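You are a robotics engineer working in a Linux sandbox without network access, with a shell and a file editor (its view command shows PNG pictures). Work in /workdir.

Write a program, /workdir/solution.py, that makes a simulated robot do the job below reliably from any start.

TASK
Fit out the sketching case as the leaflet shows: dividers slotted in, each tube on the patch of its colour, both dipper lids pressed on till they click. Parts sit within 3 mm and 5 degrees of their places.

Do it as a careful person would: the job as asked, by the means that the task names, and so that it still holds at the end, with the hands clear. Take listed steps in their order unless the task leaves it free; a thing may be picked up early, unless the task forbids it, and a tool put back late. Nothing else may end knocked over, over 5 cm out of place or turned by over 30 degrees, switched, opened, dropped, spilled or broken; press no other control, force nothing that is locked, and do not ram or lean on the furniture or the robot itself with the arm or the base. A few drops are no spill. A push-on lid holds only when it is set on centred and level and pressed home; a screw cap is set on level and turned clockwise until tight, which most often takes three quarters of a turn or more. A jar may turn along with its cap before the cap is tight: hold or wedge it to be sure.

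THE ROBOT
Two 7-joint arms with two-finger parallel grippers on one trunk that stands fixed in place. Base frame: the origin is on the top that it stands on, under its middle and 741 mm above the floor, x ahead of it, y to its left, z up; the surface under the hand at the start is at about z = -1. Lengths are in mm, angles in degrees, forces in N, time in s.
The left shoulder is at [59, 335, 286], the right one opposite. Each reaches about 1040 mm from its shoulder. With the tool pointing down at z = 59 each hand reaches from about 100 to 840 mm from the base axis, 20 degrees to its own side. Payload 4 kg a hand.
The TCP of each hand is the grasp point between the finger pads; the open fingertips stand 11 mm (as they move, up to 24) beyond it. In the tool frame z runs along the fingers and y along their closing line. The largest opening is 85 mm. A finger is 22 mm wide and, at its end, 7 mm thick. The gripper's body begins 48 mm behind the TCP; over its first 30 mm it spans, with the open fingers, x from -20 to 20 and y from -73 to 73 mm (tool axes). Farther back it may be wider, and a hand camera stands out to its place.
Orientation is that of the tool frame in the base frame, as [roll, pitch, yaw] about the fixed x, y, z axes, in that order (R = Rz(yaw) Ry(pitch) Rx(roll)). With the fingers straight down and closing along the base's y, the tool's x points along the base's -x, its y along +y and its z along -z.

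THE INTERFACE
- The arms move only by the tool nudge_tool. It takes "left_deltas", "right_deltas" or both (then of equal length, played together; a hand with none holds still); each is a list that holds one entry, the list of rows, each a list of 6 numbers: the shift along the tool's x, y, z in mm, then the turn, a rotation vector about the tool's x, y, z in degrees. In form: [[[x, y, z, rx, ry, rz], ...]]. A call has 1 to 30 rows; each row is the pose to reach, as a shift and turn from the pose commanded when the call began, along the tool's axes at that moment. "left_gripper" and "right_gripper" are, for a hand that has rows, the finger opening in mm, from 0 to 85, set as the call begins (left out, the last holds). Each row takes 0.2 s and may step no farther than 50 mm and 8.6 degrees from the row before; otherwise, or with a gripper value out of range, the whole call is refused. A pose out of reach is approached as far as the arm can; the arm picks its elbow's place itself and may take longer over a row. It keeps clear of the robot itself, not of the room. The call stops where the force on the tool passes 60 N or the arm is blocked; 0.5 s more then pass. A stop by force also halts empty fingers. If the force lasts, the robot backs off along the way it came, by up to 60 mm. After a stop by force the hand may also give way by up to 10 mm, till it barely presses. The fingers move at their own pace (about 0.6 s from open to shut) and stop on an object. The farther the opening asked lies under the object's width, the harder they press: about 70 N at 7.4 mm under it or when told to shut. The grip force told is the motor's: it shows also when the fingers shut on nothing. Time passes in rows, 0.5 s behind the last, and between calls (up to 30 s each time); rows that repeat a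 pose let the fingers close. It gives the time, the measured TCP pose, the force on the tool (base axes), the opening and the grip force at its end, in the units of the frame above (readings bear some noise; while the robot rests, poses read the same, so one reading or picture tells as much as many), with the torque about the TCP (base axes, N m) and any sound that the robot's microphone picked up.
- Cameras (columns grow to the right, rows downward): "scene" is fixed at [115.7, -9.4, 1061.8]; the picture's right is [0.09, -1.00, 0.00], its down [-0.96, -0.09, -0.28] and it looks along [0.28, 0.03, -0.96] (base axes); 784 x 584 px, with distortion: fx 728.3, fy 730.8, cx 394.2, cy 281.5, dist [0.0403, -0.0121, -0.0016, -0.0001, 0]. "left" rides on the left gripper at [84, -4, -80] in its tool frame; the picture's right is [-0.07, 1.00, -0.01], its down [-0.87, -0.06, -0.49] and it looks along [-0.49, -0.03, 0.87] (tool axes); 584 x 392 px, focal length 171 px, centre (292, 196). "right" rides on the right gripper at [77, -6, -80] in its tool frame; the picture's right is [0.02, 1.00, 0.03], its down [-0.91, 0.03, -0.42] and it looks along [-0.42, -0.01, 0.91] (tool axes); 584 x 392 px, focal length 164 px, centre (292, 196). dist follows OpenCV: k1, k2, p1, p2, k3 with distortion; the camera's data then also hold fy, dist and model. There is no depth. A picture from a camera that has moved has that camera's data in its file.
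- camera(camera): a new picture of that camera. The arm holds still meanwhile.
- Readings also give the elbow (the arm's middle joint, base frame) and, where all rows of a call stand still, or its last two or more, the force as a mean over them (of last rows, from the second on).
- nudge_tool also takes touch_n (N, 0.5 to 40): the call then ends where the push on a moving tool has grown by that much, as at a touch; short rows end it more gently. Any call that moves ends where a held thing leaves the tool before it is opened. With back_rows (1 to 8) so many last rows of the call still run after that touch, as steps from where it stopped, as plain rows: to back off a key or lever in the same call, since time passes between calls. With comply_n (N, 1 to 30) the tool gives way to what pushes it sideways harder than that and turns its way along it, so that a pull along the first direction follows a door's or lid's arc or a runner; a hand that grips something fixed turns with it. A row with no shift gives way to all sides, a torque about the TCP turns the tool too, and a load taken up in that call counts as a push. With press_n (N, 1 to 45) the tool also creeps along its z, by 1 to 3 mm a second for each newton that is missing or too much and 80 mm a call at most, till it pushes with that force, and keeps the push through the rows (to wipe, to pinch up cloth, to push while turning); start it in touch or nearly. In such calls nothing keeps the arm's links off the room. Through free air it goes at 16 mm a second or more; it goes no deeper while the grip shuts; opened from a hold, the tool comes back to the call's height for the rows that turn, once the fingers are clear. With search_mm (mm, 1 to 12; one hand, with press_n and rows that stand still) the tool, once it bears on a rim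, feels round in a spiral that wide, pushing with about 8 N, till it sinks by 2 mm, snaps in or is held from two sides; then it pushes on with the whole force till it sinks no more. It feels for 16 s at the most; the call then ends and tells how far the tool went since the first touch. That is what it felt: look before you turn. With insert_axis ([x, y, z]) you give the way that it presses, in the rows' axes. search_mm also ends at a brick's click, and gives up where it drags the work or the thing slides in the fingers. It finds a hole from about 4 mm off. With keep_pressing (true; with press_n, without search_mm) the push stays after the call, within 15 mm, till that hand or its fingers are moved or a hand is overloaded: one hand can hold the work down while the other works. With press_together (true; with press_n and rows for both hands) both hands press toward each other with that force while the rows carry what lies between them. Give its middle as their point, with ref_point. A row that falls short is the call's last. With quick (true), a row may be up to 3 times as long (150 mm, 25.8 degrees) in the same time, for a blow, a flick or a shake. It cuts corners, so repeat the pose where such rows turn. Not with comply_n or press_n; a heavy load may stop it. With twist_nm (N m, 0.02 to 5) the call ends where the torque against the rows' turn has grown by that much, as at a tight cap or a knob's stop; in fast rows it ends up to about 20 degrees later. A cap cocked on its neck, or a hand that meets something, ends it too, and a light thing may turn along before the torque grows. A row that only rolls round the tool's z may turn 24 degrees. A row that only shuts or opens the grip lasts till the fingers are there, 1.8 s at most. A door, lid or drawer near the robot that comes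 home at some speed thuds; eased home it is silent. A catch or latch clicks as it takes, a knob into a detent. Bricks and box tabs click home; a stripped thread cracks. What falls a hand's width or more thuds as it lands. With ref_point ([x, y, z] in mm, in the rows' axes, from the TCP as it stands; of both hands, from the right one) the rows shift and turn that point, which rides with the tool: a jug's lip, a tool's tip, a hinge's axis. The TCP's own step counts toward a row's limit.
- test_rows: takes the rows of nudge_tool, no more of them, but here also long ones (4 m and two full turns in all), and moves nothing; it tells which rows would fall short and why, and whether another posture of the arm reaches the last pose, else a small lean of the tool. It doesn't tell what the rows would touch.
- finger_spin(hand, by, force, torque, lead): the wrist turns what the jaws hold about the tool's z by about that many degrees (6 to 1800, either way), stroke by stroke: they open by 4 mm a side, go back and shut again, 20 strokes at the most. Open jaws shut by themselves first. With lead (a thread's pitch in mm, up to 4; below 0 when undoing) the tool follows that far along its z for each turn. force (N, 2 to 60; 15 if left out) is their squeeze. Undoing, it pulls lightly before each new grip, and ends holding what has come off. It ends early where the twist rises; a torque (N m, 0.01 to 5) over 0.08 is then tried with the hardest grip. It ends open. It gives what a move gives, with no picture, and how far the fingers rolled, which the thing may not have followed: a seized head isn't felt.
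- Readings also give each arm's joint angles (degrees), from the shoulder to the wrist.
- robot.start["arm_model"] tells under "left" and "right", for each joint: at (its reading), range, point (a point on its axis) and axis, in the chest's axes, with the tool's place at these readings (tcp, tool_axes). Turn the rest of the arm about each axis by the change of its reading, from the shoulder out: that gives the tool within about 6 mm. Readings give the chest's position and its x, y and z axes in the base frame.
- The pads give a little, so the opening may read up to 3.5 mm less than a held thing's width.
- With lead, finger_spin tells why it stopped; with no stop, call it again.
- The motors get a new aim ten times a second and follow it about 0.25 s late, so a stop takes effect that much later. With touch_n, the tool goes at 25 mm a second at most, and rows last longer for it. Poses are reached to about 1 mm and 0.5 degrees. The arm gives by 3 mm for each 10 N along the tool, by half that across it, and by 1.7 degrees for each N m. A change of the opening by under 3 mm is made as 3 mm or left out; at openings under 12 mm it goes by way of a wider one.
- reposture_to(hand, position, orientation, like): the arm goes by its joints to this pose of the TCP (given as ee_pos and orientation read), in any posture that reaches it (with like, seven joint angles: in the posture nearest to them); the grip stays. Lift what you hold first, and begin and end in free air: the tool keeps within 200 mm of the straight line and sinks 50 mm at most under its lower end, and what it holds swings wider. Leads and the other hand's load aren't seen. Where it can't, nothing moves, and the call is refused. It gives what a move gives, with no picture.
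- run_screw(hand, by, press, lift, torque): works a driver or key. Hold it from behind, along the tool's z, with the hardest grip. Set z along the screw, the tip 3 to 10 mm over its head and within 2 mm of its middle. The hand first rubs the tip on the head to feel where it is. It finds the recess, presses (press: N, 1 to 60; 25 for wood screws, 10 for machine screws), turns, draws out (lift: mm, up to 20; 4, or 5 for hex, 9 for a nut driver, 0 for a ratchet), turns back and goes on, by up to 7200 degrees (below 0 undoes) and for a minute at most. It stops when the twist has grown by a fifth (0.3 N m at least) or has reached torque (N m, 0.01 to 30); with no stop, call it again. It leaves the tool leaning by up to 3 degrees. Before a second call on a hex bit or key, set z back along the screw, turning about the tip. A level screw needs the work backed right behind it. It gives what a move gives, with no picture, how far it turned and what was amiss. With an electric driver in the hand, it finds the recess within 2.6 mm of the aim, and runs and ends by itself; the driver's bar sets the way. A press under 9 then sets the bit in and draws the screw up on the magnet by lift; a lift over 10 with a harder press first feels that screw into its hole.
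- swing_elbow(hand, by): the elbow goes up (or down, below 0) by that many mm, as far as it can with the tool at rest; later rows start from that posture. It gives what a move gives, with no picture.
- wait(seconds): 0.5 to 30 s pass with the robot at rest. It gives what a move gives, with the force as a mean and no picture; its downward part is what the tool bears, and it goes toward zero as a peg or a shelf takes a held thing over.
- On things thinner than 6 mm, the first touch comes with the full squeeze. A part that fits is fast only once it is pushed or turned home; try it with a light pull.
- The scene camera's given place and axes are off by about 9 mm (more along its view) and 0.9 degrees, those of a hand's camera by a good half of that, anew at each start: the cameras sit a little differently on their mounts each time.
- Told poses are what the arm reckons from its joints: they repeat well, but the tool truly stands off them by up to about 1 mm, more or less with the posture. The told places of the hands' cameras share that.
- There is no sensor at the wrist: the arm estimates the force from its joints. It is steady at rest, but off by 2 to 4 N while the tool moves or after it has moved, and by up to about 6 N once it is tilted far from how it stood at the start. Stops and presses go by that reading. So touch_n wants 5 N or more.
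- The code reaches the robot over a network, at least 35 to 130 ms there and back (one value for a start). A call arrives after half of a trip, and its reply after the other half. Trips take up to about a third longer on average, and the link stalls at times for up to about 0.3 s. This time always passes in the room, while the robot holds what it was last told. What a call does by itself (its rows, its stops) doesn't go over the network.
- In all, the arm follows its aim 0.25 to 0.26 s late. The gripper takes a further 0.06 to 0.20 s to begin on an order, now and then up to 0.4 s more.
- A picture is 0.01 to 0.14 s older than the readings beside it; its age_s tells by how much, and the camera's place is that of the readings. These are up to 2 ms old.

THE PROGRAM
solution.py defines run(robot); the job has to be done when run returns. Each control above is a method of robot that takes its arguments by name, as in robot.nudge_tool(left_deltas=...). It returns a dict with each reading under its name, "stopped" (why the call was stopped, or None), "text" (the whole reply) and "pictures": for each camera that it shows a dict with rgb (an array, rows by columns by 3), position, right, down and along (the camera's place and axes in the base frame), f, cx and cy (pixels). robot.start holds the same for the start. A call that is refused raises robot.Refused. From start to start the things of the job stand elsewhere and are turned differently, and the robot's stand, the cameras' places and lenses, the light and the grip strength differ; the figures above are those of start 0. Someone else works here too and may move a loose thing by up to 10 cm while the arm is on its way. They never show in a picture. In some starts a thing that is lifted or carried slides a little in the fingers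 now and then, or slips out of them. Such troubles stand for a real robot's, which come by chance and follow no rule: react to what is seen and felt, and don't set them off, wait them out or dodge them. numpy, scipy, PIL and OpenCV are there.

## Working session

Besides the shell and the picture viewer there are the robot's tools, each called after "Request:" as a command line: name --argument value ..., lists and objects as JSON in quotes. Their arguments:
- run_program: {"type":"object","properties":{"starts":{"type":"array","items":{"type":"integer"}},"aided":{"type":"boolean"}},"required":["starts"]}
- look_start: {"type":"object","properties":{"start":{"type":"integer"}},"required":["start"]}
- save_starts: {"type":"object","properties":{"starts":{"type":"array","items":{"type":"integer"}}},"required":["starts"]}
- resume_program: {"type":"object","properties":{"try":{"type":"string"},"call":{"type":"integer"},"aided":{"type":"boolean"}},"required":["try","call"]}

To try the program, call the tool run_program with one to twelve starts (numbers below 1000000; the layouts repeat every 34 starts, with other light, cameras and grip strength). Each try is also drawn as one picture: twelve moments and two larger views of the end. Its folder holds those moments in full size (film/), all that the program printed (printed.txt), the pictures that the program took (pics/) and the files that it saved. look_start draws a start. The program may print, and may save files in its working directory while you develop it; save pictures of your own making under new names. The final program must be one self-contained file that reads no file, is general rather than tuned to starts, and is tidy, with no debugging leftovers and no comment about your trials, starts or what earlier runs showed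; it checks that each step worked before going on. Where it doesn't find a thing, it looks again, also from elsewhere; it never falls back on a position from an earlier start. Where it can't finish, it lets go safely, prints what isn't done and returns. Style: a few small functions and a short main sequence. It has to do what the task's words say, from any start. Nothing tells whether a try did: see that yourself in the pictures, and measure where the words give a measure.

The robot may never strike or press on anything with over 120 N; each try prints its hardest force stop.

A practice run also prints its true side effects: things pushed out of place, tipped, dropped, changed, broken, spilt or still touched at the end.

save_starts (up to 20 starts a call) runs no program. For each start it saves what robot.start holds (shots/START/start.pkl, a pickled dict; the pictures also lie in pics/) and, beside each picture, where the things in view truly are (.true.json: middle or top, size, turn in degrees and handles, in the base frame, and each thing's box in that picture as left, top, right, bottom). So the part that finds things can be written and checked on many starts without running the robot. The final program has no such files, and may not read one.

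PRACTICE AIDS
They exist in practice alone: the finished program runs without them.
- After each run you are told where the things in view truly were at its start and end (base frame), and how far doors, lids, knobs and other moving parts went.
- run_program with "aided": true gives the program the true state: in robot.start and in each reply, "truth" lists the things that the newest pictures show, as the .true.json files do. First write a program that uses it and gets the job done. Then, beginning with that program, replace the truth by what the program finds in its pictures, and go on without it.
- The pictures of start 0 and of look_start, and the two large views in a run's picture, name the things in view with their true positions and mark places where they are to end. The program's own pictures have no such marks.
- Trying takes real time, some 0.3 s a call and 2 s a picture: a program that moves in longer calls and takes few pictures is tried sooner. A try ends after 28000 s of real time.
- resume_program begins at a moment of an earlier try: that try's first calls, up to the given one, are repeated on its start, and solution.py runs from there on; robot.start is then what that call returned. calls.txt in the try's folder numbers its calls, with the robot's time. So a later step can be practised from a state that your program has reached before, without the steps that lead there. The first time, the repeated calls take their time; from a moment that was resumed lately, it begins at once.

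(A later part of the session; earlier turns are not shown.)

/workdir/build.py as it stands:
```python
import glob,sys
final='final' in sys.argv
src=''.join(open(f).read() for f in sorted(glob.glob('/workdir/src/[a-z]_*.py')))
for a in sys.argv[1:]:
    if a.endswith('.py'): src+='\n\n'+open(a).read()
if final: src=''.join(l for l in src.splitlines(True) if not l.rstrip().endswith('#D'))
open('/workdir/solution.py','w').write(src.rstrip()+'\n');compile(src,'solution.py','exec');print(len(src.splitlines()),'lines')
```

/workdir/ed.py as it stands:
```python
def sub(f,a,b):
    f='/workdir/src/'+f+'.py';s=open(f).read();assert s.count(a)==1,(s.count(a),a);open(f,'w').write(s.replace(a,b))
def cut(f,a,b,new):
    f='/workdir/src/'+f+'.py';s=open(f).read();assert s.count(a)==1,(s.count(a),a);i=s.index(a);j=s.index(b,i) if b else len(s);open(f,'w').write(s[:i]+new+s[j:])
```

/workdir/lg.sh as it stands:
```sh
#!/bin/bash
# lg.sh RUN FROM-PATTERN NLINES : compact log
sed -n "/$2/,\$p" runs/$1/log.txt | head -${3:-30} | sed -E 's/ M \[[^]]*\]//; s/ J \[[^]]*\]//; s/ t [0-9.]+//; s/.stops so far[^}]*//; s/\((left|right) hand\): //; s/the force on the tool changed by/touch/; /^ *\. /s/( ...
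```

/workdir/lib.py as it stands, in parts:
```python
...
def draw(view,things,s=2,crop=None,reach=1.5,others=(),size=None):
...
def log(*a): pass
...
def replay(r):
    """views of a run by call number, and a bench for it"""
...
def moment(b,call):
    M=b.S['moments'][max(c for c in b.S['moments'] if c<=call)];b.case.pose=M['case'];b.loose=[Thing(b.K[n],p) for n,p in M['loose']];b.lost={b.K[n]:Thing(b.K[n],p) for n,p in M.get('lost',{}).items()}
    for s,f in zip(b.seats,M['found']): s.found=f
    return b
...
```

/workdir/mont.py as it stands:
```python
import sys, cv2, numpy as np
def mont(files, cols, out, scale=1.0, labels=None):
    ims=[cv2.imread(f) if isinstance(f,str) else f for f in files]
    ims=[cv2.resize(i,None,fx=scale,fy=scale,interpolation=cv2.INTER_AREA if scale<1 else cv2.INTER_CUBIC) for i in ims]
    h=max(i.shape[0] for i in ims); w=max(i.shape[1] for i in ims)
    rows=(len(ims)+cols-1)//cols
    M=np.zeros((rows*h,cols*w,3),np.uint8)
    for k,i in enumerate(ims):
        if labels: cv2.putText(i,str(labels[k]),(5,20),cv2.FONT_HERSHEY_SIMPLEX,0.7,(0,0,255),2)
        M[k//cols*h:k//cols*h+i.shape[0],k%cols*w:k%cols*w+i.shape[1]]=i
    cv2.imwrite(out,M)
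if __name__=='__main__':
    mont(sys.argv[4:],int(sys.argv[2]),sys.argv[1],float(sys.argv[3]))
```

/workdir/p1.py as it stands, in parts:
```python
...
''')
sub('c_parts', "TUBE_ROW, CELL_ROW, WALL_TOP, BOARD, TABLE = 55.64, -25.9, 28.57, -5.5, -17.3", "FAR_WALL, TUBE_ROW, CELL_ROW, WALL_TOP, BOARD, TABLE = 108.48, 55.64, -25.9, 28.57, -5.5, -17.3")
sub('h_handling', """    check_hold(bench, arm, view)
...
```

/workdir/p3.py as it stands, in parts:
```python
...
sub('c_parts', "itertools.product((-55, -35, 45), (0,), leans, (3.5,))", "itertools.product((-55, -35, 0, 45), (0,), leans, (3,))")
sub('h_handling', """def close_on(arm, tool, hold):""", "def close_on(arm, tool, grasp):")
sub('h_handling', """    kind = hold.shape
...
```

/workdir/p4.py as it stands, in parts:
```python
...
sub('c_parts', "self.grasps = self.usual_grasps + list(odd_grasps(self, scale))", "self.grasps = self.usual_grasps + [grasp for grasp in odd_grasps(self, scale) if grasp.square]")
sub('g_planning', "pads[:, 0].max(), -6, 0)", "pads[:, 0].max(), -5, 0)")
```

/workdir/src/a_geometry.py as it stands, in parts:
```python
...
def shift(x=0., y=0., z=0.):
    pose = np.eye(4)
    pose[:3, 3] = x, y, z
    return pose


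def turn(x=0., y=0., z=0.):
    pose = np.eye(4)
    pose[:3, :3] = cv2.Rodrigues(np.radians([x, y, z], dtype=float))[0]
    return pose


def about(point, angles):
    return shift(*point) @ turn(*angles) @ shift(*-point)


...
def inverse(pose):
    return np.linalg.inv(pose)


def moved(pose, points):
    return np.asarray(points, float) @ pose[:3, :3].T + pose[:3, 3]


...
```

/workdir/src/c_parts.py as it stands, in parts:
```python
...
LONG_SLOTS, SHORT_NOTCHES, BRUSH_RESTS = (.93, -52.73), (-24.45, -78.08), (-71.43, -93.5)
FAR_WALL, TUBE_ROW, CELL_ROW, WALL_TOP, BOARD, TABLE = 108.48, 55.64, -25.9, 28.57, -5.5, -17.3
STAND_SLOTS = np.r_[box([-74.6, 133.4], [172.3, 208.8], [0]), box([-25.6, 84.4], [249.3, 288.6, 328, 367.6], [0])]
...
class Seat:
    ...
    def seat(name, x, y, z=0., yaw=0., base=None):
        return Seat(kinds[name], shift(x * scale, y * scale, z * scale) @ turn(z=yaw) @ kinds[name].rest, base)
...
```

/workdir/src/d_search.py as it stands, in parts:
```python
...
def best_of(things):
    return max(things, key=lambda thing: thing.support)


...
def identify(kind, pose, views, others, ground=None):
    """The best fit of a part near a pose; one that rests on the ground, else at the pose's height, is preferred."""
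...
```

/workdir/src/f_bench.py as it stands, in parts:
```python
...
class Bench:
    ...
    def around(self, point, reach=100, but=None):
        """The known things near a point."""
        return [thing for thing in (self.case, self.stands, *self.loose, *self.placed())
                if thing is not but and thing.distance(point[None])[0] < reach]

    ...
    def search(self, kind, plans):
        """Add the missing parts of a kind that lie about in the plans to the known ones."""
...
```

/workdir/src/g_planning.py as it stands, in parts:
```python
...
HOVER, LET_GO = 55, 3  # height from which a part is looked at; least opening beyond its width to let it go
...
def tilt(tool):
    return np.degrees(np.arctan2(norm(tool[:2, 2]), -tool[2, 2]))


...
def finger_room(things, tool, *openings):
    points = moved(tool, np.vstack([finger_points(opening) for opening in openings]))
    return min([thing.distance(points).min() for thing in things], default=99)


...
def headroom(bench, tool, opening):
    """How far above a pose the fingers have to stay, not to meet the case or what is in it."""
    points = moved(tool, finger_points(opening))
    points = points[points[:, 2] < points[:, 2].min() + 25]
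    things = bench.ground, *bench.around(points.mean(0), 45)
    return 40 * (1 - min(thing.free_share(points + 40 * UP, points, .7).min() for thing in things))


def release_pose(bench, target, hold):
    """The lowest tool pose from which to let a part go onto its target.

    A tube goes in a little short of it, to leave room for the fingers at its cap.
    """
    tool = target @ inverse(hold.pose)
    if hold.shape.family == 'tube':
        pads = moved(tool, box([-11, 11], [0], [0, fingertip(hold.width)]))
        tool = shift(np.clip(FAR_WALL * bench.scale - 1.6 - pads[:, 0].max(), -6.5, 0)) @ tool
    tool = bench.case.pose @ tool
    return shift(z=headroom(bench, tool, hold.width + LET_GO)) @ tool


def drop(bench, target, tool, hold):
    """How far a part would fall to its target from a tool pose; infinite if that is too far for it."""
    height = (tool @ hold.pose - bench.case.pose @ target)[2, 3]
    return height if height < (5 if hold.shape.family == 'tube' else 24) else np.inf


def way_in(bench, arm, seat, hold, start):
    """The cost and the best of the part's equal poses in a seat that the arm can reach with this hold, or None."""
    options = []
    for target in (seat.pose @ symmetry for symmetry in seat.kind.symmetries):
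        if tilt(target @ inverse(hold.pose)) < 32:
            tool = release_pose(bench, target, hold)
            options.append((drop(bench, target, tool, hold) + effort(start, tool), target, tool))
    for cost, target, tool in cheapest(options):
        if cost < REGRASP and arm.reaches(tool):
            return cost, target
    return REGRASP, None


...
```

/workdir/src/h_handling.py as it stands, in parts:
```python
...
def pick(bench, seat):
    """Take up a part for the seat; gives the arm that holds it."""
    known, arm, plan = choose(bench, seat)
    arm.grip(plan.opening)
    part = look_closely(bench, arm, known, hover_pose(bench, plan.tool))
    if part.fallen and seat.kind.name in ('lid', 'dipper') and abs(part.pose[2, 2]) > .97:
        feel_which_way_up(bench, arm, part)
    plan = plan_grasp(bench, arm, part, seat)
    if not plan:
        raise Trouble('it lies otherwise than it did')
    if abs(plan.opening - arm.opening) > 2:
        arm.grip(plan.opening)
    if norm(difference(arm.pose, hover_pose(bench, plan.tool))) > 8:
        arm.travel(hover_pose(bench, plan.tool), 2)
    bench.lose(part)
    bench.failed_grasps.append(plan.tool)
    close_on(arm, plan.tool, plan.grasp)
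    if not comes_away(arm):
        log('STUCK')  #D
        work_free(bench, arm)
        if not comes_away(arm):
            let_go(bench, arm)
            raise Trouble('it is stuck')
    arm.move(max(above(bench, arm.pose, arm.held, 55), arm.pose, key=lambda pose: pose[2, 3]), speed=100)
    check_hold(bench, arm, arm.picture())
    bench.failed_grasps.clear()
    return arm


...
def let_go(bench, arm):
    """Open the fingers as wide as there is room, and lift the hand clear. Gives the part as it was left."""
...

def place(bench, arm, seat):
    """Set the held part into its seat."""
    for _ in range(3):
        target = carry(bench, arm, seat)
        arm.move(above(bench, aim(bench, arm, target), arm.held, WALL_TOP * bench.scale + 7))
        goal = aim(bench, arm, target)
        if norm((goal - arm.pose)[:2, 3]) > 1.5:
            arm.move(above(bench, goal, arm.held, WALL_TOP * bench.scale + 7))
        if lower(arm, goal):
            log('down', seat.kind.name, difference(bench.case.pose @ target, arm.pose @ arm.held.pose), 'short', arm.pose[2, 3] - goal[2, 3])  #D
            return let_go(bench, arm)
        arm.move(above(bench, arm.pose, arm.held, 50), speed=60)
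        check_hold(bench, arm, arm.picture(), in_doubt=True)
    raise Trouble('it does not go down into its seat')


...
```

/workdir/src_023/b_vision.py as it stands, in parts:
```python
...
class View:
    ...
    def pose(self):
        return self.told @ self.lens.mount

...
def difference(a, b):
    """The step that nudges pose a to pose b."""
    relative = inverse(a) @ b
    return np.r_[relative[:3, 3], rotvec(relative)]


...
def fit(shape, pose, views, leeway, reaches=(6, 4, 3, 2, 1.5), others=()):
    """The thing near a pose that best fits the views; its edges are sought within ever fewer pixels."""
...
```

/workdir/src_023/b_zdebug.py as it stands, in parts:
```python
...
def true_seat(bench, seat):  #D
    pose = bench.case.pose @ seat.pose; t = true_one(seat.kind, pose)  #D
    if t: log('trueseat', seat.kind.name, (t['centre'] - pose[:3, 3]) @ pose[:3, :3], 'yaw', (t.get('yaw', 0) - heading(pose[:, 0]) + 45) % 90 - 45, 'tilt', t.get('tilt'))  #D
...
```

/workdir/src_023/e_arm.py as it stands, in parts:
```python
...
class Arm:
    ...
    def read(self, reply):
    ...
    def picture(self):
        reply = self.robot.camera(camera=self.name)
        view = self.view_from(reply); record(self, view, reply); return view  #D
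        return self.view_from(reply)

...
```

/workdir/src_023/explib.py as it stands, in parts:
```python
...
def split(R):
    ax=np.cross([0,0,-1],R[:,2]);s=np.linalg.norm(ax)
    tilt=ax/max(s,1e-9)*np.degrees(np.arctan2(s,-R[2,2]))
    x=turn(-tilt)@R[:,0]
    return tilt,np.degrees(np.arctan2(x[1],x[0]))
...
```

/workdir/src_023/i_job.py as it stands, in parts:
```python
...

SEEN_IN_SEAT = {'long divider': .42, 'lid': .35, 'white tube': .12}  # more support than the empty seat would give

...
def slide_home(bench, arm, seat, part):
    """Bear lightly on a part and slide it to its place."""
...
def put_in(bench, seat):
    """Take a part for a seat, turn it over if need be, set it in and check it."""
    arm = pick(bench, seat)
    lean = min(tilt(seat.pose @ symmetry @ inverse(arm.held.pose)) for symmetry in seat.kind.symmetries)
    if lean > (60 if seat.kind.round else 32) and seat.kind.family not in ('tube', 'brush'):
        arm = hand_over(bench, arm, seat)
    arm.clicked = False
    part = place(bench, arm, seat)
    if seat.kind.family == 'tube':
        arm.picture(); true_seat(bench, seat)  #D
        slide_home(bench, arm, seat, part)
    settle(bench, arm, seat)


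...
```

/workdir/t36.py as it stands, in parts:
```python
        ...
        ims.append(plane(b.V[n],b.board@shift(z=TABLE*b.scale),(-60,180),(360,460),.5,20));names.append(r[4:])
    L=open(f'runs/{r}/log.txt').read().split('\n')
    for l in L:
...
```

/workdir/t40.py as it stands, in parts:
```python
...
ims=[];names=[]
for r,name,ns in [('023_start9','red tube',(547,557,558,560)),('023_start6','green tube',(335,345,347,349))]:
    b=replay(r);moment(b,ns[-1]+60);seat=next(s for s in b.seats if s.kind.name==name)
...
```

View /workdir/v/s.png

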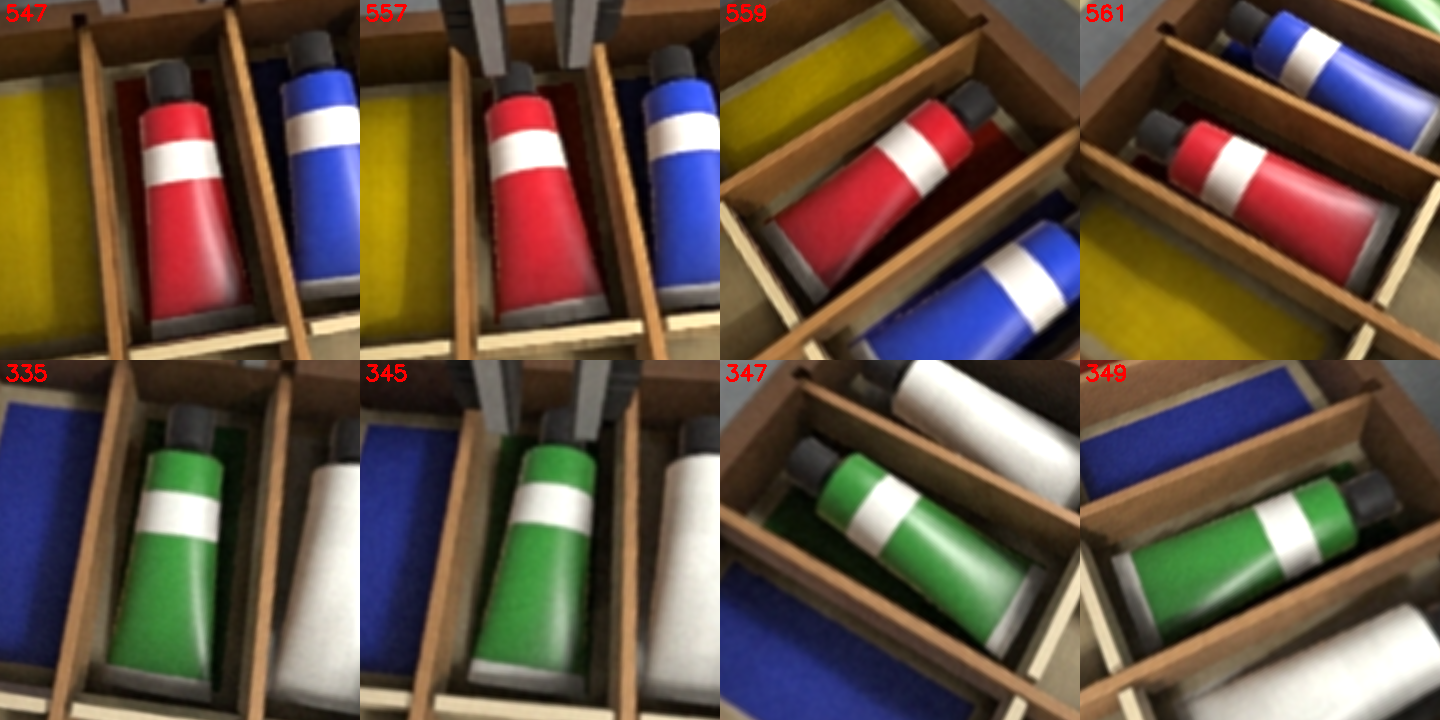

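```bash
cd /workdir && cat > t41.py <<'E'
from lib import *
import re
ims=[];names=[]
for r in ['023_start9','023_start6']:
    b=replay(r);L=open(f'runs/{r}/log.txt').read().split('\n');pics=[]
    for i,l in enumerate(L):
        if l.endswith('picture'): pics.append(int(l.split()[1]))
        m=re.match(r'SEAT (\w+ tube)',l)
        if m and pics[-1]<660 and m[1]!='white tube':
            moment(b,pics[-1]+45);seat=next(s for s in b.seats if s.kind.name==m[1]);V=[b.V[n] for n in pics[-3:]];pose=b.case.pose@seat.pose
            others=[t for t in b.around(pose[:3,3]) if t.shape is not seat.kind]
            rest=identify(seat.kind,pose,V,others)
            p=best_of(fit(seat.kind,rest.pose@turn(x=a),V,[8,8,6,25,12,10],(3,2,2,1.5,1.5),others) for a in (-20,-10,0,10,20))
            print(pics[-1],difference(pose,rest.pose)[[0,1,5]].round(1),'%.2f'%rest.support,difference(pose,p.pose).round(1),'%.2f'%p.support,re.sub(r'.*tube','',L[i+1]))
            if pics[-1] in(561,349): ims+=[draw(v,[q],4,45,others=others) for v,q in ((V[0],rest),(V[0],p),(V[1],p),(V[2],p))]
mont(ims,4,'v/s.png',1)
E
python3 t41.py | tr -s ' '
```

```text
359 [-0.8 0.6 2.4] 0.52 [-0.8 0.4 0.5 5.4 -0.7 2.6] 0.54 [ 0.35 -1.16 3.5 ] yaw 3.33 tilt 7
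433 [-1.5 -0.8 -4. ] 0.54 [-1.5 -0.7 0.8 -5.6 -1. -4. ] 0.56 [ 0.01 -0.43 4.08] yaw -5.37 tilt 7
447 [-0.7 -4.4 1.5] 0.54 [-0.6 -4.5 0.7 4.8 -1. 1.4] 0.55 [ 0.68 -5.41 3.89] yaw 2.64 tilt 7
461 [-0.8 -1.7 5.8] 0.55 [-0.8 -1.4 -0.2 -6.2 -0.7 5.5] 0.57 [ 0.86 -0.65 3.85] yaw 4.63 tilt 7
475 [-1.6 -1. -1.9] 0.56 [-1.6 -0.9 -0.1 -4. -0.2 -1.9] 0.56 [ 0.01 -0.42 3.94] yaw -2.39 tilt 7
561 [-2.4 3.1 4. ] 0.55 [-2.4 3.2 0.7 -4.3 -1.1 3.8] 0.57 [-1.08 2.95 3.54] yaw 2.33 tilt 7
575 [-1.5 1.9 -4.7] 0.55 [-1.5 1.8 0.8 5.3 -0.5 -4.5] 0.55 [-0.52 -0.21 3.11] yaw -3.68 tilt 7
589 [-1.3 1. 3.5] 0.54 [-1.3 0.9 0.3 4.2 -0. 3.6] 0.56 [-0.26 -0.04 3.64] yaw 4.29 tilt 7
628 [-2.2 3.8 3.7] 0.52 [-2.1 3.8 0.7 -1.6 -0.2 3.7] 0.52 [-1.18 2.74 3.62] yaw 2.31 tilt 7
642 [-3.1 -2.6 -5.9] 0.50 [-3.1 -3. 1. 11.6 -1.1 -5.3] 0.54 [-0.61 -4.17 3.6 ] yaw -5.7 tilt 7
656 [-1.8 0. 3.4] 0.49 [-1.8 -0.1 0.1 6.6 -1.1 3.6] 0.53 [ 0.5 -1.34 3.51] yaw 4.28 tilt 7
349 [-1.2 -2.4 -3.7] 0.46 [-1.2 -2.3 0.5 3.1 -0.1 -3.9] 0.47 [ 0.21 -2.98 1.34] yaw -2.43 tilt 7
363 [-1.8 0.3 0.5] 0.43 [-1.8 -0.3 4. 13.5 -0.5 1.3] 0.44 [ 0.17 -0.05 1.15] yaw 1.58 tilt 7
403 [ 0.5 -0.5 0.5] 0.43 [ 0.2 -0.9 -3.9 9. 0.2 -1.3] 0.55 [ 1.08 -0.89 4.39] yaw -0.27 tilt 7
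442 [-1. -1.2 0.5] 0.43 [-1. -1.2 0. -1. -1.3 0.4] 0.44 [ 1.19 -1.73 0.79] yaw 1.61 tilt 7
482 [-0.6 1. 1.3] 0.45 [-0.5 0.8 3.4 6.4 -0.9 1.1] 0.46 [1.02 0.12 0.7 ] yaw 1.67 tilt 7
```

```bash
cd /workdir && cat > t42.py <<'E'
import glob,re,sys,numpy as np
np.set_printoptions(suppress=True,precision=1,linewidth=200)
R=[]
for f in sorted(sum((glob.glob(f'runs/{r}_*/log.txt') for r in sys.argv[1:]),[])):
    d=None
    for l in open(f):
        if re.match(r'down \w+ tube',l): d=np.array(re.search(r'\[(.*)\]',l)[1].split(),float)
        if re.match(r'SEAT \w+ tube',l) and d is not None:
            s=np.array(re.search(r'\[([^]]*)\]',l)[1].split(),float);R.append([d[0],d[2],*s[[0,1,5]]]);d=None
R=np.array(R);print(len(R));print(np.percentile(R,[2,10,25,50,75,90,98],axis=0).T)
E
python3 t42.py 018 019; python3 t42.py 022; python3 t42.py 023
```

```text
46
[[-2.9 -2.5 -2.  -1.6 -1.1 -0.8 -0.6]
 [ 9.6  9.9 10.7 12.6 14.9 15.8 28.8]
 [-4.2 -2.6 -1.8 -1.  -0.1  0.5  2.3]
 [-1.8 -1.2 -0.4  0.5  1.2  1.9  2.2]
 [-3.5 -2.2 -0.9  0.7  1.5  3.1  4.4]]
54
[[-3.1 -2.3 -1.9 -1.5 -1.  -0.5 -0.1]
 [ 1.4  9.5 10.4 12.8 14.8 22.3 28.2]
 [-5.5 -3.5 -2.1 -1.3 -0.5 -0.1  1.7]
 [-3.9 -1.7 -1.   0.2  0.8  2.   5.6]
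 [-5.  -2.8 -1.4 -0.1  2.   3.9  7.7]]
25
[[-5.2 -4.9 -4.6 -4.3 -3.7 -3.4 -3.1]
 [ 0.2  0.3  0.6  0.9  1.3  1.8  3.6]
 [-2.3 -1.5 -1.  -0.6 -0.1  0.   0.2]
 [-2.4 -1.8 -0.8  0.3  1.3  2.5  3.4]
 [-5.1 -3.8 -1.8 -0.3  1.9  2.5  3.9]]
```

```bash
cd /workdir && cat > /tmp/e.py <<'E'
import sys;sys.path.insert(0,'/workdir')
from ed import *
cut('g_planning',"def release_pose(","def way_in(",'''def release_pose(bench, target, hold):
    """The lowest tool pose from which to let a part go onto its target.

    A tube stands on its tail, its other end raised as far as the fingers need it to be.
    """
    goal, opening = bench.case.pose @ target, hold.width + LET_GO
    tool = goal @ inverse(hold.pose)
    if hold.shape.family == 'tube':
        tail, things = moved(goal, [-hold.shape.half[0], 0, 0]), bench.around(tool[:3, 3], 60)
        tools = (about(tail, -pitch * bench.case.pose[:3, 1]) @ tool for pitch in np.arange(0, 19, .5))
        tool = next((pose for pose in tools if finger_room(things, pose, opening) > 1), tool)
    return shift(z=headroom(bench, tool, opening)) @ tool


def drop(bench, target, tool, hold):
    """How far a part would fall to its target from a tool pose; infinite if that is too far for it."""
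    height = moved(tool @ hold.pose - bench.case.pose @ target, hold.shape.corners)[:, 2].min()
    return height if height < (5 if hold.shape.family == 'tube' else 24) else np.inf


''')
sub('i_job',"""    part = place(bench, arm, seat)
    if seat.kind.family == 'tube':
        arm.picture(); true_seat(bench, seat)  #D
        slide_home(bench, arm, seat, part)
""","""    place(bench, arm, seat)
""")
sub('h_handling',"            return let_go(bench, arm)\n","            let_go(bench, arm)\n            return\n")
sub('c_parts',"FAR_WALL, TUBE_ROW, CELL_ROW, WALL_TOP, BOARD, TABLE = 108.48, 55.64","TUBE_ROW, CELL_ROW, WALL_TOP, BOARD, TABLE = 55.64")
E
python3 /tmp/e.py && sed -n 95,132p src/a_geometry.py && cat > t43.py <<'E'
from lib import *
for r in ('023_start9','023_start6'):
    b=moment(replay(r),330);seat=b.seats[9]
    for g in seat.kind.grasps:
        if tilt(seat.pose@inverse(g.hold.pose))<9:
            t=release_pose(b,seat.pose,g.hold);print(g.tool[0,3].round(),round(g.cost),tilt(t).round(1),round(drop(b,seat.pose,t,g.hold),1),end=' | ')
    print()
E
python3 t43.py
```

```text
    """A union of convex solids, each given as (colour, corners), with sample points on their edges."""

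    def __init__(self, solids, scale=1.):
        self.colours = [colour for colour, _ in solids]
        self.hulls = [ConvexHull(scale * np.array(corners)) for _, corners in solids]
        faces = [np.unique(hull.equations.round(6), axis=0) for hull in self.hulls]
        self.faces = np.vstack(faces)
        self.first_faces = np.cumsum([0] + [len(f) for f in faces[:-1]])
        self.corners = np.vstack([hull.points for hull in self.hulls])
        samples = [(k, *sample) for k, hull in enumerate(self.hulls) for sample in self.edge_samples(hull)]
        owner, points, along, sides, spacing = map(np.array, zip(*samples))
        keep = ((self.distances(points) < .02).sum(1) == 1) & np.array([bool(c) for c in self.colours])[owner]
        self.owner, self.points, self.along, self.sides, self.spacing = (
            a[keep] for a in (owner, points, along, sides, spacing))
        self.sharp = (self.sides[:, 0] * self.sides[:, 1]).sum(1) < .6

    @staticmethod
    def edge_samples(hull):
        for face, k in zip(*np.nonzero(hull.neighbors > np.arange(len(hull.simplices))[:, None])):
            sides = hull.equations[[face, hull.neighbors[face, k]], :3]
            if sides[0] @ sides[1] < .99999:
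                a, b = hull.points[np.delete(hull.simplices[face], k)]
                count = int(np.ceil(norm(b - a) ** .65))
                for part in (np.arange(count) + .5) / count:
                    yield a + (b - a) * part, unit(b - a), sides, norm(b - a) / count

    def distances(self, points):
        """About how far each point lies outside each solid."""
        return np.maximum.reduceat(points @ self.faces[:, :3].T + self.faces[:, 3], self.first_faces, 1)

    def free_share(self, starts, ends, margin):
        """The share of each straight way that is covered before it meets a solid, grown by the margin."""
        a, b = (points @ self.faces[:, :3].T + (self.faces[:, 3] - margin) for points in (starts, ends))
        crossing = a / np.where(a == b, 1e-9, a - b)
        enter = np.maximum.reduceat(np.where(a > 0, np.where(b > 0, 2, crossing), 0), self.first_faces, 1)
        leave = np.minimum.reduceat(np.where((a <= 0) & (b > 0), crossing, 1), self.first_faces, 1)
        return np.where(enter < leave, enter, 1).min(1)

47.0 0 12.5 -0.1 | 47.0 6 12.5 -0.1 | -5.0 18 7.5 inf | -10.0 15 7.5 inf | -10.0 15 7.5 inf | -5.0 18 7.5 inf | 21.0 18 8.5 -0.2 | 16.0 16 25.0 -0.2 | 16.0 16 25.0 -0.2 | 21.0 18 8.5 -0.2 | 47.0 20 11.0 -0.1 | 46.0 19 14.0 -0.1 | 50.0 21 4.5 -0.1 | 
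49.0 0 12.0 -0.1 | 49.0 6 12.0 -0.1 | -5.0 18 7.5 inf | -10.0 15 7.5 inf | -10.0 15 7.5 inf | -5.0 18 7.5 inf | 22.0 18 6.5 -0.1 | 16.0 16 23.0 -0.2 | 16.0 16 23.0 -0.2 | 22.0 18 6.5 -0.1 | 49.0 20 11.0 -0.1 | 48.0 19 14.0 -0.1 | 52.0 21 3.5 -0.1 | 
```

```bash
cd /workdir && python3 build.py
```

```text
1893 lines
```

Request:
run_program --starts '[0,7,9,19,24,33]' --aided true

```text
start 0: the program ran to its end; ended at 9516 s after 3756 calls; force stops 0; side effects: sketch kit board was pushed out of place; picture: runs/025_start0/film.png
truly, at the start (base frame, mm): long divider middle [443.0, 167.0, 27.0], turned 171.0 degrees; long divider middle [451.0, 210.0, 30.0], turned 174.0 degrees; short divider middle [440.0, 247.0, 30.0], turned 168.0 degrees; short divider middle [458.0, 289.0, 30.0], turned -6.0 degrees; short divider middle [462.0, 328.0, 30.0], turned 174.0 degrees; short divider middle [466.0, 367.0, 30.0], turned 174.0 degrees; yellow gouache tube middle [287.0, -294.0, 23.0], turned 1.0 degrees; red gouache tube middle [422.0, -315.0, 23.0], turned 171.0 degrees; blue gouache tube middle [341.0, -329.0, 23.0], turned -169.0 degrees; green gouache tube middle [513.0, -319.0, 23.0], turned -27.0 degrees; white gouache tube middle [177.0, -333.0, 23.0], turned -176.0 degrees; water dipper middle [254.0, -205.0, 27.0], turned -156.0 degrees; travel brush middle [309.0, 310.0, 25.0], turned 84.0 degrees; water dipper middle [561.0, -317.0, 15.0], turned -170.0 degrees; travel brush middle [260.0, 315.0, 25.0], turned 84.0 degrees; round sponge middle [478.0, -249.0, 24.0]
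truly, at the end (base frame, mm): long divider middle [397.0, -157.0, 28.0], turned 69.0 degrees; long divider middle [346.0, -138.0, 28.0], turned -111.0 degrees; short divider middle [390.0, -240.0, 28.0], turned -21.0 degrees; short divider middle [590.0, 118.0, 32.0], turned -22.0 degrees; short divider middle [555.0, 131.0, 28.0], turned 165.0 degrees; short divider middle [561.0, 153.0, 22.0], turned 162.0 degrees; yellow gouache tube middle [208.0, -415.0, 23.0], turned -11.0 degrees; red gouache tube middle [334.0, -469.0, 23.0], turned 159.0 degrees; blue gouache tube middle [252.0, -463.0, 23.0], turned 177.0 degrees; green gouache tube middle [420.0, -499.0, 23.0], turned -43.0 degrees; white gouache tube middle [98.0, -431.0, 23.0], turned 173.0 degrees; water dipper middle [410.0, -49.0, 32.0], turned -170.0 degrees; travel brush middle [328.0, -131.0, 36.0], turned -111.0 degrees; water dipper middle [391.0, -98.0, 32.0], turned -106.0 degrees; travel brush middle [309.0, -121.0, 36.0], turned -111.0 degrees; round sponge middle [363.0, -158.0, 30.0]
et something
short divider: the fingers met something
short divider: the fingers met something
short divider: the fingers met something
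short divider: the fingers met something
short divider: the fingers met something
short divider: the fingers met something
short divider: the fingers met something
short divider: the fingers met something
short divider: the fingers met something
short divider: it is no longer there
short divider: it is no longer there
short divider: neither hand can take it
short divider: neither hand can take it
short divider: neither hand can take it
short divider: neither hand can take it
short divider: neither hand can take it
short divider: neither hand can take it
short divider: neither hand can take it
short divider: neither hand can take it
short divider: neither hand can take it
white tube: it is no longer there
white tube: it is nowhere to be seen
white tube: it is nowhere to be seen
green tube: it is no longer there
green tube: it is nowhere to be seen
green tube: it is nowhere to be seen
blue tube: it is no longer there
blue tube: it is nowhere to be seen
blue tube: it is nowhere to be seen
red tube: it is no longer there
red tube: it is nowhere to be seen
red tube: it is nowhere to be seen
yellow tube: it is no longer there
yellow tube: it is nowhere to be seen
yellow tube: it is nowhere to be seen
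dipper: it is no longer there
dipper: the fingers met something
dipper: it is not in the fingers
dipper: it is no longer there
dipper: it is no longer there
dipper: it is no longer there
lid: the fingers met something
lid: the fingers met something
lid: it is stuck
lid: the fingers met something
lid: the fingers met something
lid: the fingers met something
lid: the arm has no free way there
lid: the arm has no free way there
lid: neither hand can take it
lid: neither hand can take it
lid: neither hand can take it
lid: neither hand can take it
lid: neither hand can take it
lid: neither hand can take it
lid: neither hand can take it
lid: neither hand can take it
soap: it is no longer there
tape: it is no longer there
sponge: it is no longer there
sponge: it is not in its seat
sponge: it is nowhere to be seen
sponge: it is nowhere to be seen
brush: it is no longer there
brush: it is no longer there
tape: it is not in its seat
tape: it is nowhere to be seen
tape: it is nowhere to be seen
Not done: short divider, short divider, short divider, short divider, white tube, green tube, blue tube, red tube, yellow tube, lid, lid, tape, sponge

start 7: the program ran to its end; ended at 1534 s after 1012 calls; force stops 0; side effects: none; picture: runs/025_start7/film.png
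truly, at the start (base frame, mm): long divider middle [522.0, 193.0, 26.0], turned -4.0 degrees; long divider middle [525.0, 229.0, 26.0], turned 176.0 degrees; short divider middle [527.0, 269.0, 26.0], turned -4.0 degrees; short divider middle [522.0, 308.0, 26.0], turned 176.0 degrees; short divider middle [533.0, 347.0, 26.0], turned -4.0 degrees; short divider middle [535.0, 386.0, 26.0], turned 176.0 degrees; yellow gouache tube middle [362.0, -306.0, 19.0], turned 164.0 degrees; red gouache tube middle [607.0, -387.0, 8.0], turned -74.0 degrees; blue gouache tube middle [246.0, -318.0, 14.0], turned -30.0 degrees; green gouache tube middle [422.0, -254.0, 19.0], turned -4.0 degrees; white gouache tube middle [533.0, -302.0, 19.0], turned -111.0 degrees; water dipper middle [473.0, -160.0, 22.0], turned 36.0 degrees; travel brush middle [382.0, 325.0, 20.0], turned 86.0 degrees; water dipper middle [310.0, -205.0, 22.0], turned 114.0 degrees; travel brush middle [332.0, 329.0, 21.0], turned -94.0 degrees; round sponge middle [520.0, -227.0, 20.0]
truly, at the end (base frame, mm): long divider middle [484.0, 25.0, 24.0], turned -94.0 degrees; long divider middle [430.0, 29.0, 24.0], turned 86.0 degrees; short divider middle [502.0, -54.0, 24.0], turned -4.0 degrees; short divider middle [506.0, -3.0, 24.0], turned -4.0 degrees; short divider middle [509.0, 49.0, 24.0], turned -4.0 degrees; short divider middle [513.0, 101.0, 24.0], turned -4.0 degrees; yellow gouache tube middle [545.0, 126.0, 25.0], turned -94.0 degrees; red gouache tube middle [540.0, 72.0, 25.0], turned -94.0 degrees; blue gouache tube middle [537.0, 20.0, 25.0], turned -94.0 degrees; green gouache tube middle [532.0, -31.0, 25.0], turned -94.0 degrees; white gouache tube middle [529.0, -82.0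, 25.0], turned -96.0 degrees; water dipper middle [465.0, 132.0, 28.0], turned 80.0 degrees; travel brush middle [411.0, 31.0, 32.0], turned -94.0 degrees; water dipper middle [460.0, 80.0, 28.0], turned 145.0 degrees; travel brush middle [390.0, 32.0, 32.0], turned -94.0 degrees; round sponge middle [457.0, 28.0, 26.0]
white tube: it needs a better grip
lid: it does not sit as it should
lid: it does not sit as it should
lid: it does not go down into its seat
The case is fitted out.

start 9: the program ran to its end; ended at 13044 s after 5166 calls; force stops 0; side effects: sb case tipped; sb case on the floor; sb long0 on the floor; sb long1 on the floor; sb short0 on the floor; sb white on the floor; picture: runs/025_start9/film.png
truly, at the start (base frame, mm): long divider middle [496.0, 198.0, 25.0], turned 2.0 degrees; long divider middle [495.0, 234.0, 25.0], turned -178.0 degrees; short divider middle [493.0, 274.0, 25.0], turned -178.0 degrees; short divider middle [484.0, 305.0, 25.0], turned -172.0 degrees; short divider middle [491.0, 351.0, 25.0], turned 2.0 degrees; short divider middle [489.0, 390.0, 25.0], turned 2.0 degrees; yellow gouache tube middle [467.0, -321.0, 18.0], turned 157.0 degrees; red gouache tube middle [536.0, -293.0, 18.0], turned -5.0 degrees; blue gouache tube middle [277.0, -335.0, 8.0], turned 8.0 degrees; green gouache tube middle [629.0, -299.0, 18.0], turned -15.0 degrees; white gouache tube middle [409.0, -294.0, 18.0], turned 156.0 degrees; water dipper middle [642.0, -193.0, 21.0], turned -70.0 degrees; travel brush middle [343.0, 314.0, 19.0], turned 92.0 degrees; water dipper middle [541.0, -196.0, 21.0], turned 59.0 degrees; travel brush middle [294.0, 312.0, 19.0], turned 92.0 degrees; round sponge middle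 [485.0, -209.0, 19.0]
truly, at the end (base frame, mm): short divider middle [326.0, -337.0, 17.0], turned 1.0 degrees; short divider middle [287.0, -50.0, 17.0], turned 66.0 degrees; short divider middle [243.0, 66.0, -4.0], turned 96.0 degrees; yellow gouache tube middle [543.0, -295.0, 18.0], turned 87.0 degrees; red gouache tube middle [604.0, -271.0, 18.0], turned 45.0 degrees; blue gouache tube middle [270.0, -382.0, 7.0], turned 32.0 degrees; green gouache tube middle [239.0, 67.0, 10.0], turned -1.0 degrees; water dipper middle [641.0, -192.0, 21.0], turned -70.0 degrees; travel brush middle [500.0, -160.0, 10.0], turned 137.0 degrees; water dipper middle [515.0, -327.0, 21.0], turned -43.0 degrees; travel brush middle [398.0, -246.0, 10.0], turned -169.0 degrees; low-tack tape roll middle [570.0, -324.0, 22.0], turned 87.0 degrees; dipper lid middle [246.0, -284.0, 0.0], turned 27.0 degrees; dipper lid middle [179.0, -187.0, 0.0], turned -109.0 degrees; sketching case board middle [458.0, 26.0, 9.0], turned -88.0 degrees; sketching case leaflet middle [789.0, -6.0, 125.0], turned -83.0 degrees
ase is not where it was
red tube: the case is not where it was
red tube: the case is not where it was
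yellow tube: the case is not where it was
yellow tube: the case is not where it was
yellow tube: the case is not where it was
yellow tube: the case is not where it was
yellow tube: the case is not where it was
yellow tube: the case is not where it was
yellow tube: the case is not where it was
yellow tube: the case is not where it was
dipper: it is no longer there
dipper: it is not in the fingers
dipper: the case is not where it was
dipper: the case is not where it was
dipper: the case is not where it was
dipper: the case is not where it was
dipper: the case is not where it was
dipper: the case is not where it was
dipper: the case is not where it was
dipper: the case is not where it was
dipper: the case is not where it was
dipper: the case is not where it was
dipper: the case is not where it was
dipper: the case is not where it was
dipper: stopped in row 4 (right hand): the held thing left
dipper: the case is not where it was
soap: neither hand can take it
soap: neither hand can take it
soap: neither hand can take it
soap: neither hand can take it
soap: neither hand can take it
soap: neither hand can take it
soap: neither hand can take it
soap: neither hand can take it
tape: the case is not where it was
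tape: the case is not where it was
tape: the case is not where it was
tape: the case is not where it was
tape: stopped in row 4 (right hand): the held thing left
tape: the case is not where it was
tape: the case is not where it was
tape: the case is not where it was
sponge: it is no longer there
sponge: it is nowhere to be seen
sponge: it is nowhere to be seen
brush: the case is not where it was
brush: the case is not where it was
brush: the case is not where it was
brush: the case is not where it was
brush: the case is not where it was
brush: stopped (left hand): the held thing left the tool;
brush: the case is not where it was
brush: the case is not where it was
brush: the case is not where it was
brush: the case is not where it was
brush: the case is not where it was
brush: the case is not where it was
brush: the case is not where it was
brush: the case is not where it was
brush: the case is not where it was
brush: the case is not where it was
Cannot go on: the case is not where it was
Not done: short divider, short divider, short divider, white tube, green tube, blue tube, red tube, yellow tube, dipper, dipper, lid, lid, soap, tape, sponge, brush, brush

start 19: the program ran to its end; ended at 2028 s after 1046 calls; force stops 0; side effects: none; picture: runs/025_start19/film.png
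truly, at the start (base frame, mm): long divider middle [501.0, -230.0, 28.0], turned 1.0 degrees; long divider middle [501.0, -268.0, 28.0], turned 1.0 degrees; short divider middle [502.0, -309.0, 28.0], turned 1.0 degrees; short divider middle [502.0, -350.0, 28.0], turned 1.0 degrees; short divider middle [503.0, -390.0, 28.0], turned 1.0 degrees; short divider middle [503.0, -431.0, 28.0], turned 1.0 degrees; yellow gouache tube middle [586.0, 278.0, 21.0], turned 169.0 degrees; red gouache tube middle [325.0, 287.0, 9.0], turned 176.0 degrees; blue gouache tube middle [683.0, 274.0, 21.0], turned -94.0 degrees; green gouache tube middle [414.0, 164.0, 21.0], turned 98.0 degrees; white gouache tube middle [517.0, 272.0, 21.0], turned -50.0 degrees; water dipper middle [437.0, 235.0, 25.0], turned 114.0 degrees; travel brush middle [657.0, -355.0, 23.0], turned -89.0 degrees; water dipper middle [687.0, 339.0, 25.0], turned -161.0 degrees; travel brush middle [709.0, -354.0, 23.0], turned -89.0 degrees; round sponge middle [371.0, 68.0, 22.0]
truly, at the end (base frame, mm): long divider middle [529.0, -53.0, 26.0], turned -90.0 degrees; long divider middle [584.0, -53.0, 26.0], turned -89.0 degrees; short divider middle [503.0, 27.0, 26.0], turned -179.0 degrees; short divider middle [503.0, -27.0, 26.0], turned -179.0 degrees; short divider middle [504.0, -81.0, 26.0], turned -179.0 degrees; short divider middle [504.0, -135.0, 26.0], turned -179.0 degrees; yellow gouache tube middle [473.0, -161.0, 27.0], turned 90.0 degrees; red gouache tube middle [471.0, -109.0, 20.0], turned -89.0 degrees; blue gouache tube middle [473.0, -55.0, 27.0], turned 90.0 degrees; green gouache tube middle [472.0, 0.0, 27.0], turned 91.0 degrees; white gouache tube middle [471.0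, 53.0, 27.0], turned 93.0 degrees; water dipper middle [556.0, -165.0, 31.0], turned 73.0 degrees; travel brush middle [603.0, -54.0, 34.0], turned 90.0 degrees; water dipper middle [557.0, -109.0, 31.0], turned -162.0 degrees; travel brush middle [625.0, -53.0, 34.0], turned 90.0 degrees; round sponge middle [555.0, -54.0, 28.0]
red tube: stopped (left hand): the held thing left the tool;
red tube: it needs a better grip
lid: the arm has no free way there
lid: it lies otherwise than it did
lid: it needs a better grip
lid: it needs a better grip
lid: it needs a better grip
lid: it needs a better grip
lid: it needs a better grip
lid: it needs a better grip
dipper: the arm has no free way there
Not done: lid

start 24: the program ran to its end; ended at 1510 s after 950 calls; force stops 0; side effects: none; picture: runs/025_start24/film.png
truly, at the start (base frame, mm): long divider middle [475.0, 181.0, 26.0], turned 179.0 degrees; long divider middle [475.0, 219.0, 26.0], turned 179.0 degrees; short divider middle [476.0, 261.0, 26.0], turned 179.0 degrees; short divider middle [474.0, 308.0, 26.0], turned 5.0 degrees; short divider middle [477.0, 342.0, 26.0], turned 179.0 degrees; short divider middle [478.0, 383.0, 26.0], turned -1.0 degrees; yellow gouache tube middle [243.0, -361.0, 19.0], turned 173.0 degrees; red gouache tube middle [406.0, -327.0, 19.0], turned -166.0 degrees; blue gouache tube middle [346.0, -341.0, 19.0], turned -175.0 degrees; green gouache tube middle [497.0, -343.0, 19.0], turned -1.0 degrees; white gouache tube middle [570.0, -344.0, 19.0], turned 148.0 degrees; water dipper middle [220.0, -248.0, 18.0], turned -158.0 degrees; travel brush middle [320.0, 311.0, 21.0], turned -91.0 degrees; water dipper middle [596.0, -117.0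, 23.0], turned 69.0 degrees; travel brush middle [268.0, 312.0, 21.0], turned -91.0 degrees; round sponge middle [221.0, 23.0, 15.0]
truly, at the end (base frame, mm): long divider middle [443.0, 2.0, 24.0], turned -91.0 degrees; long divider middle [387.0, 2.0, 24.0], turned -91.0 degrees; short divider middle [467.0, -80.0, 24.0], turned -1.0 degrees; short divider middle [469.0, -26.0, 24.0], turned -1.0 degrees; short divider middle [468.0, 29.0, 24.0], turned 0.0 degrees; short divider middle [470.0, 84.0, 24.0], turned 0.0 degrees; yellow gouache tube middle [501.0, 112.0, 25.0], turned -91.0 degrees; red gouache tube middle [501.0, 56.0, 18.0], turned 88.0 degrees; blue gouache tube middle [499.0, 1.0, 25.0], turned -89.0 degrees; green gouache tube middle [499.0, -53.0, 25.0], turned -89.0 degrees; white gouache tube middle [498.0, -109.0, 25.0], turned -93.0 degrees; water dipper middle [417.0, 59.0, 29.0], turned 158.0 degrees; travel brush middle [367.0, 4.0, 32.0], turned -91.0 degrees; water dipper middle [416.0, 114.0, 29.0], turned 19.0 degrees; travel brush middle [345.0, 4.0, 32.0], turned -91.0 degrees; round sponge middle [415.0, 2.0, 26.0]
red tube: it is not in the fingers
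The case is fitted out.

start 33: the program ran to its end; ended at 1275 s after 786 calls; force stops 0; side effects: none; picture: runs/025_start33/film.png
truly, at the start (base frame, mm): long divider middle [422.0, 256.0, 27.0], turned -174.0 degrees; long divider middle [418.0, 293.0, 27.0], turned -174.0 degrees; short divider middle [413.0, 334.0, 27.0], turned 6.0 degrees; short divider middle [409.0, 374.0, 27.0], turned 6.0 degrees; short divider middle [404.0, 414.0, 27.0], turned -174.0 degrees; short divider middle [400.0, 454.0, 27.0], turned 6.0 degrees; yellow gouache tube middle [442.0, -257.0, 21.0], turned 32.0 degrees; red gouache tube middle [659.0, -282.0, 11.0], turned 77.0 degrees; blue gouache tube middle [408.0, -335.0, 9.0], turned -77.0 degrees; green gouache tube middle [353.0, -252.0, 21.0], turned 176.0 degrees; white gouache tube middle [511.0, -260.0, 21.0], turned 62.0 degrees; water dipper middle [228.0, 38.0, 24.0], turned -26.0 degrees; travel brush middle [255.0, 364.0, 22.0], turned 96.0 degrees; water dipper middle [577.0, -67.0, 24.0], turned -77.0 degrees; travel brush middle [204.0, 358.0, 22.0], turned 96.0 degrees; round sponge middle [456.0, -122.0, 22.0]
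truly, at the end (base frame, mm): long divider middle [413.0, 78.0, 26.0], turned -84.0 degrees; long divider middle [358.0, 72.0, 26.0], turned 96.0 degrees; short divider middle [446.0, 1.0, 26.0], turned 6.0 degrees; short divider middle [441.0, 55.0, 26.0], turned 6.0 degrees; short divider middle [435.0, 107.0, 26.0], turned 6.0 degrees; short divider middle [429.0, 161.0, 26.0], turned 6.0 degrees; yellow gouache tube middle [456.0, 191.0, 26.0], turned -84.0 degrees; red gouache tube middle [462.0, 135.0, 26.0], turned -84.0 degrees; blue gouache tube middle [468.0, 84.0, 26.0], turned -83.0 degrees; green gouache tube middle [475.0, 31.0, 26.0], turned -83.0 degrees; white gouache tube middle [481.0, -23.0, 26.0], turned -82.0 degrees; water dipper middle [374.0, 183.0, 30.0], turned -27.0 degrees; travel brush middle [339.0, 71.0, 34.0], turned -84.0 degrees; water dipper middle [380.0, 129.0, 30.0], turned -75.0 degrees; travel brush middle [318.0, 68.0, 34.0], turned -84.0 degrees; round sponge middle [386.0, 74.0, 27.0]
green tube: it is not in the fingers
The case is fitted out.
```

```bash
cd /workdir && for s in 0 9 24; do echo start $s; n=$(grep -n -E "^seen short divider .* yaw -?(17[0-5]|[5-7])\." runs/025_start$s/log.txt | head -1 | cut -d: -f1); c=$(sed -n "$((n-1))p" runs/025_start$s/log.txt | awk '{print $2}'); ./lg.sh 025_start$s " \. $c " 16 130 | grep -v "picture\|^hold"; done
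```

```text
start 0
seen short divider [ 15.9 244.7 13.3] yaw 173.7 tilt [-0.4 0.1] support 0.89 moved [-0.16 0.16 -0.14 1.27 -0.11 -0.11] [0.09 0.89]
 . 130 l [ 9.6 246.2 65.8] az -6.5 [-0.1 -0.0] F [ 1.2 1.2 -2. ] w 20.1 0.1  
 . 131 l [ 9.8 245.6 30.3] az -6.0 [-0.6 -0.0] F [1. 0.9 0. ] w 20.1 0.0  
 . 132 l [ 9.7 245.9 30.2] az -6.2 [-0.6 -0.0] F [1. 2. 0.] w 4.0 65.5  
gripped short divider 0.21 65.5
 . 133 l [ 9.7 245.8 30.3] az -6.2 [-0.6 -0.1] F [0.9 1.5 0.1] w 3.7 65.6 stopped in row 3 touch  
 . 134 l [ 8.3 242.5 79.6] az -6.2 [-0.5 0.0] F [ 1.5 -5.4 -19.3] w 4.0 65.2  
truehold short divider [-0.54 0.6 -0.2 ] tilt 0 0.54
 . 136 l [74.2 71.8 87.3] az -79.3 [-0.8 -1.2] F [ -0.7 -10.8 -14.4] w 32.9 66.9 stopped the arm was blocked; the commanded pose i
TROUBLE short divider stopped the arm was blocked; the commanded pose is now the measured one
truehold short divider [ 4.3 -14.51 -0.06] tilt 14 1.23
start 9
seen short divider [ 21.6 277.5 14.1] yaw -173.6 tilt [-0.1 -0.1] support 0.86 moved [-0.3 0.31 0.42 0.26 -0.29 0.09] [0.05 0.86] 
 . 156 l [ 15.8 276.1 66.2] az 6.3 [ 0.0 -0.4 ] F [-1.7 0.2 -0.7] w 20.0 0.0  
 . 157 l [ 15.2 276.7 31.2] az 6.3 [-0.3 -0.1] F [-0.6 -0.3 0. ] w 20.0 0.1  
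 . 158 l [ 15.2 277.3 31.6] az 6.2 [-0.1 0.2] F [-0.7 1.4 0.1] w 3.6 52.2  
gripped short divider -0.15 52.2
 . 159 l [ 15.4 277.6 34.9] az 6.1 [-0.3 0.4] F [-2.2 1.8 3.1] w 3.6 51.7 stopped in row 3 touch  
 . 160 l [ 15.5 276.6 81.9] az 6.1 [-0.5 -0.0] F [ 0.5 -1.1 -0.2] w 3.6 51.9  
truehold short divider [ 0.43 -0.39 3.74] tilt 20 0.62
 . 162 l [ 31.5 -23.7 77.3] az 179.4 [ 0.7 -0.4] F [1.4 2.9 0.6] w 4.0 52.1  
case [ 1.58 -1.04 0.19 0. 0. -0.54] support 0.01
case elsewhere [-106.01 -158.93 1.17 -0.02 -0.01 -3.67] support 0.78
start 24
seen short divider [ 29.6 305.8 15.2] yaw 6.3 tilt [-0.2 0.1] support 0.79 moved [ 2.28 -0.96 1.5 -1.04 -0.1 -0.13] [0.11 0.79] la
 . 180 l [ 36.0 306.6 67.3] az 6.4 [ 0.1 -0.0] F [0.1 0.6 0. ] w 20.0 0.0  
 . 181 l [ 36.1 306.6 32.3] az 5.9 [-0.2 0.2] F [-0.9 0.6 -1.4] w 20.0 0.0  
 . 182 l [ 36.2 307.1 32.4] az 5.9 [-0.1 0.2] F [-1.7 2.2 -0.8] w 4.0 65.8  
gripped short divider 0.04 65.8
 . 183 l [ 35.9 307.1 33.0] az 5.9 [-0.1 -0.2] F [-1.4 -0.2 -1.6] w 4.0 65.7 stopped in row 3 touch  
 . 184 l [ 36.4 306.6 84.4] az 5.9 [-0.2 0.1] F [ 1.2 -1.7 -2. ] w 4.0 66.0  
truehold short divider [-0.19 0.08 4.52] tilt 16 0.2
 . 186 l [ 36.8 306.7 144.3] az 5.9 [-0.2 0.2] F [ 0. -1.9 -1.6] w 4.0 65.4  
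truehold short divider [-0.55 0.04 5.43] tilt 16 0.24
 . 188 r [-76.4 254.6 254.6] az -153.6 [ 24.0 -49.4] F [-1.1 -2.2 1.6] w 85.2 0.0  
```

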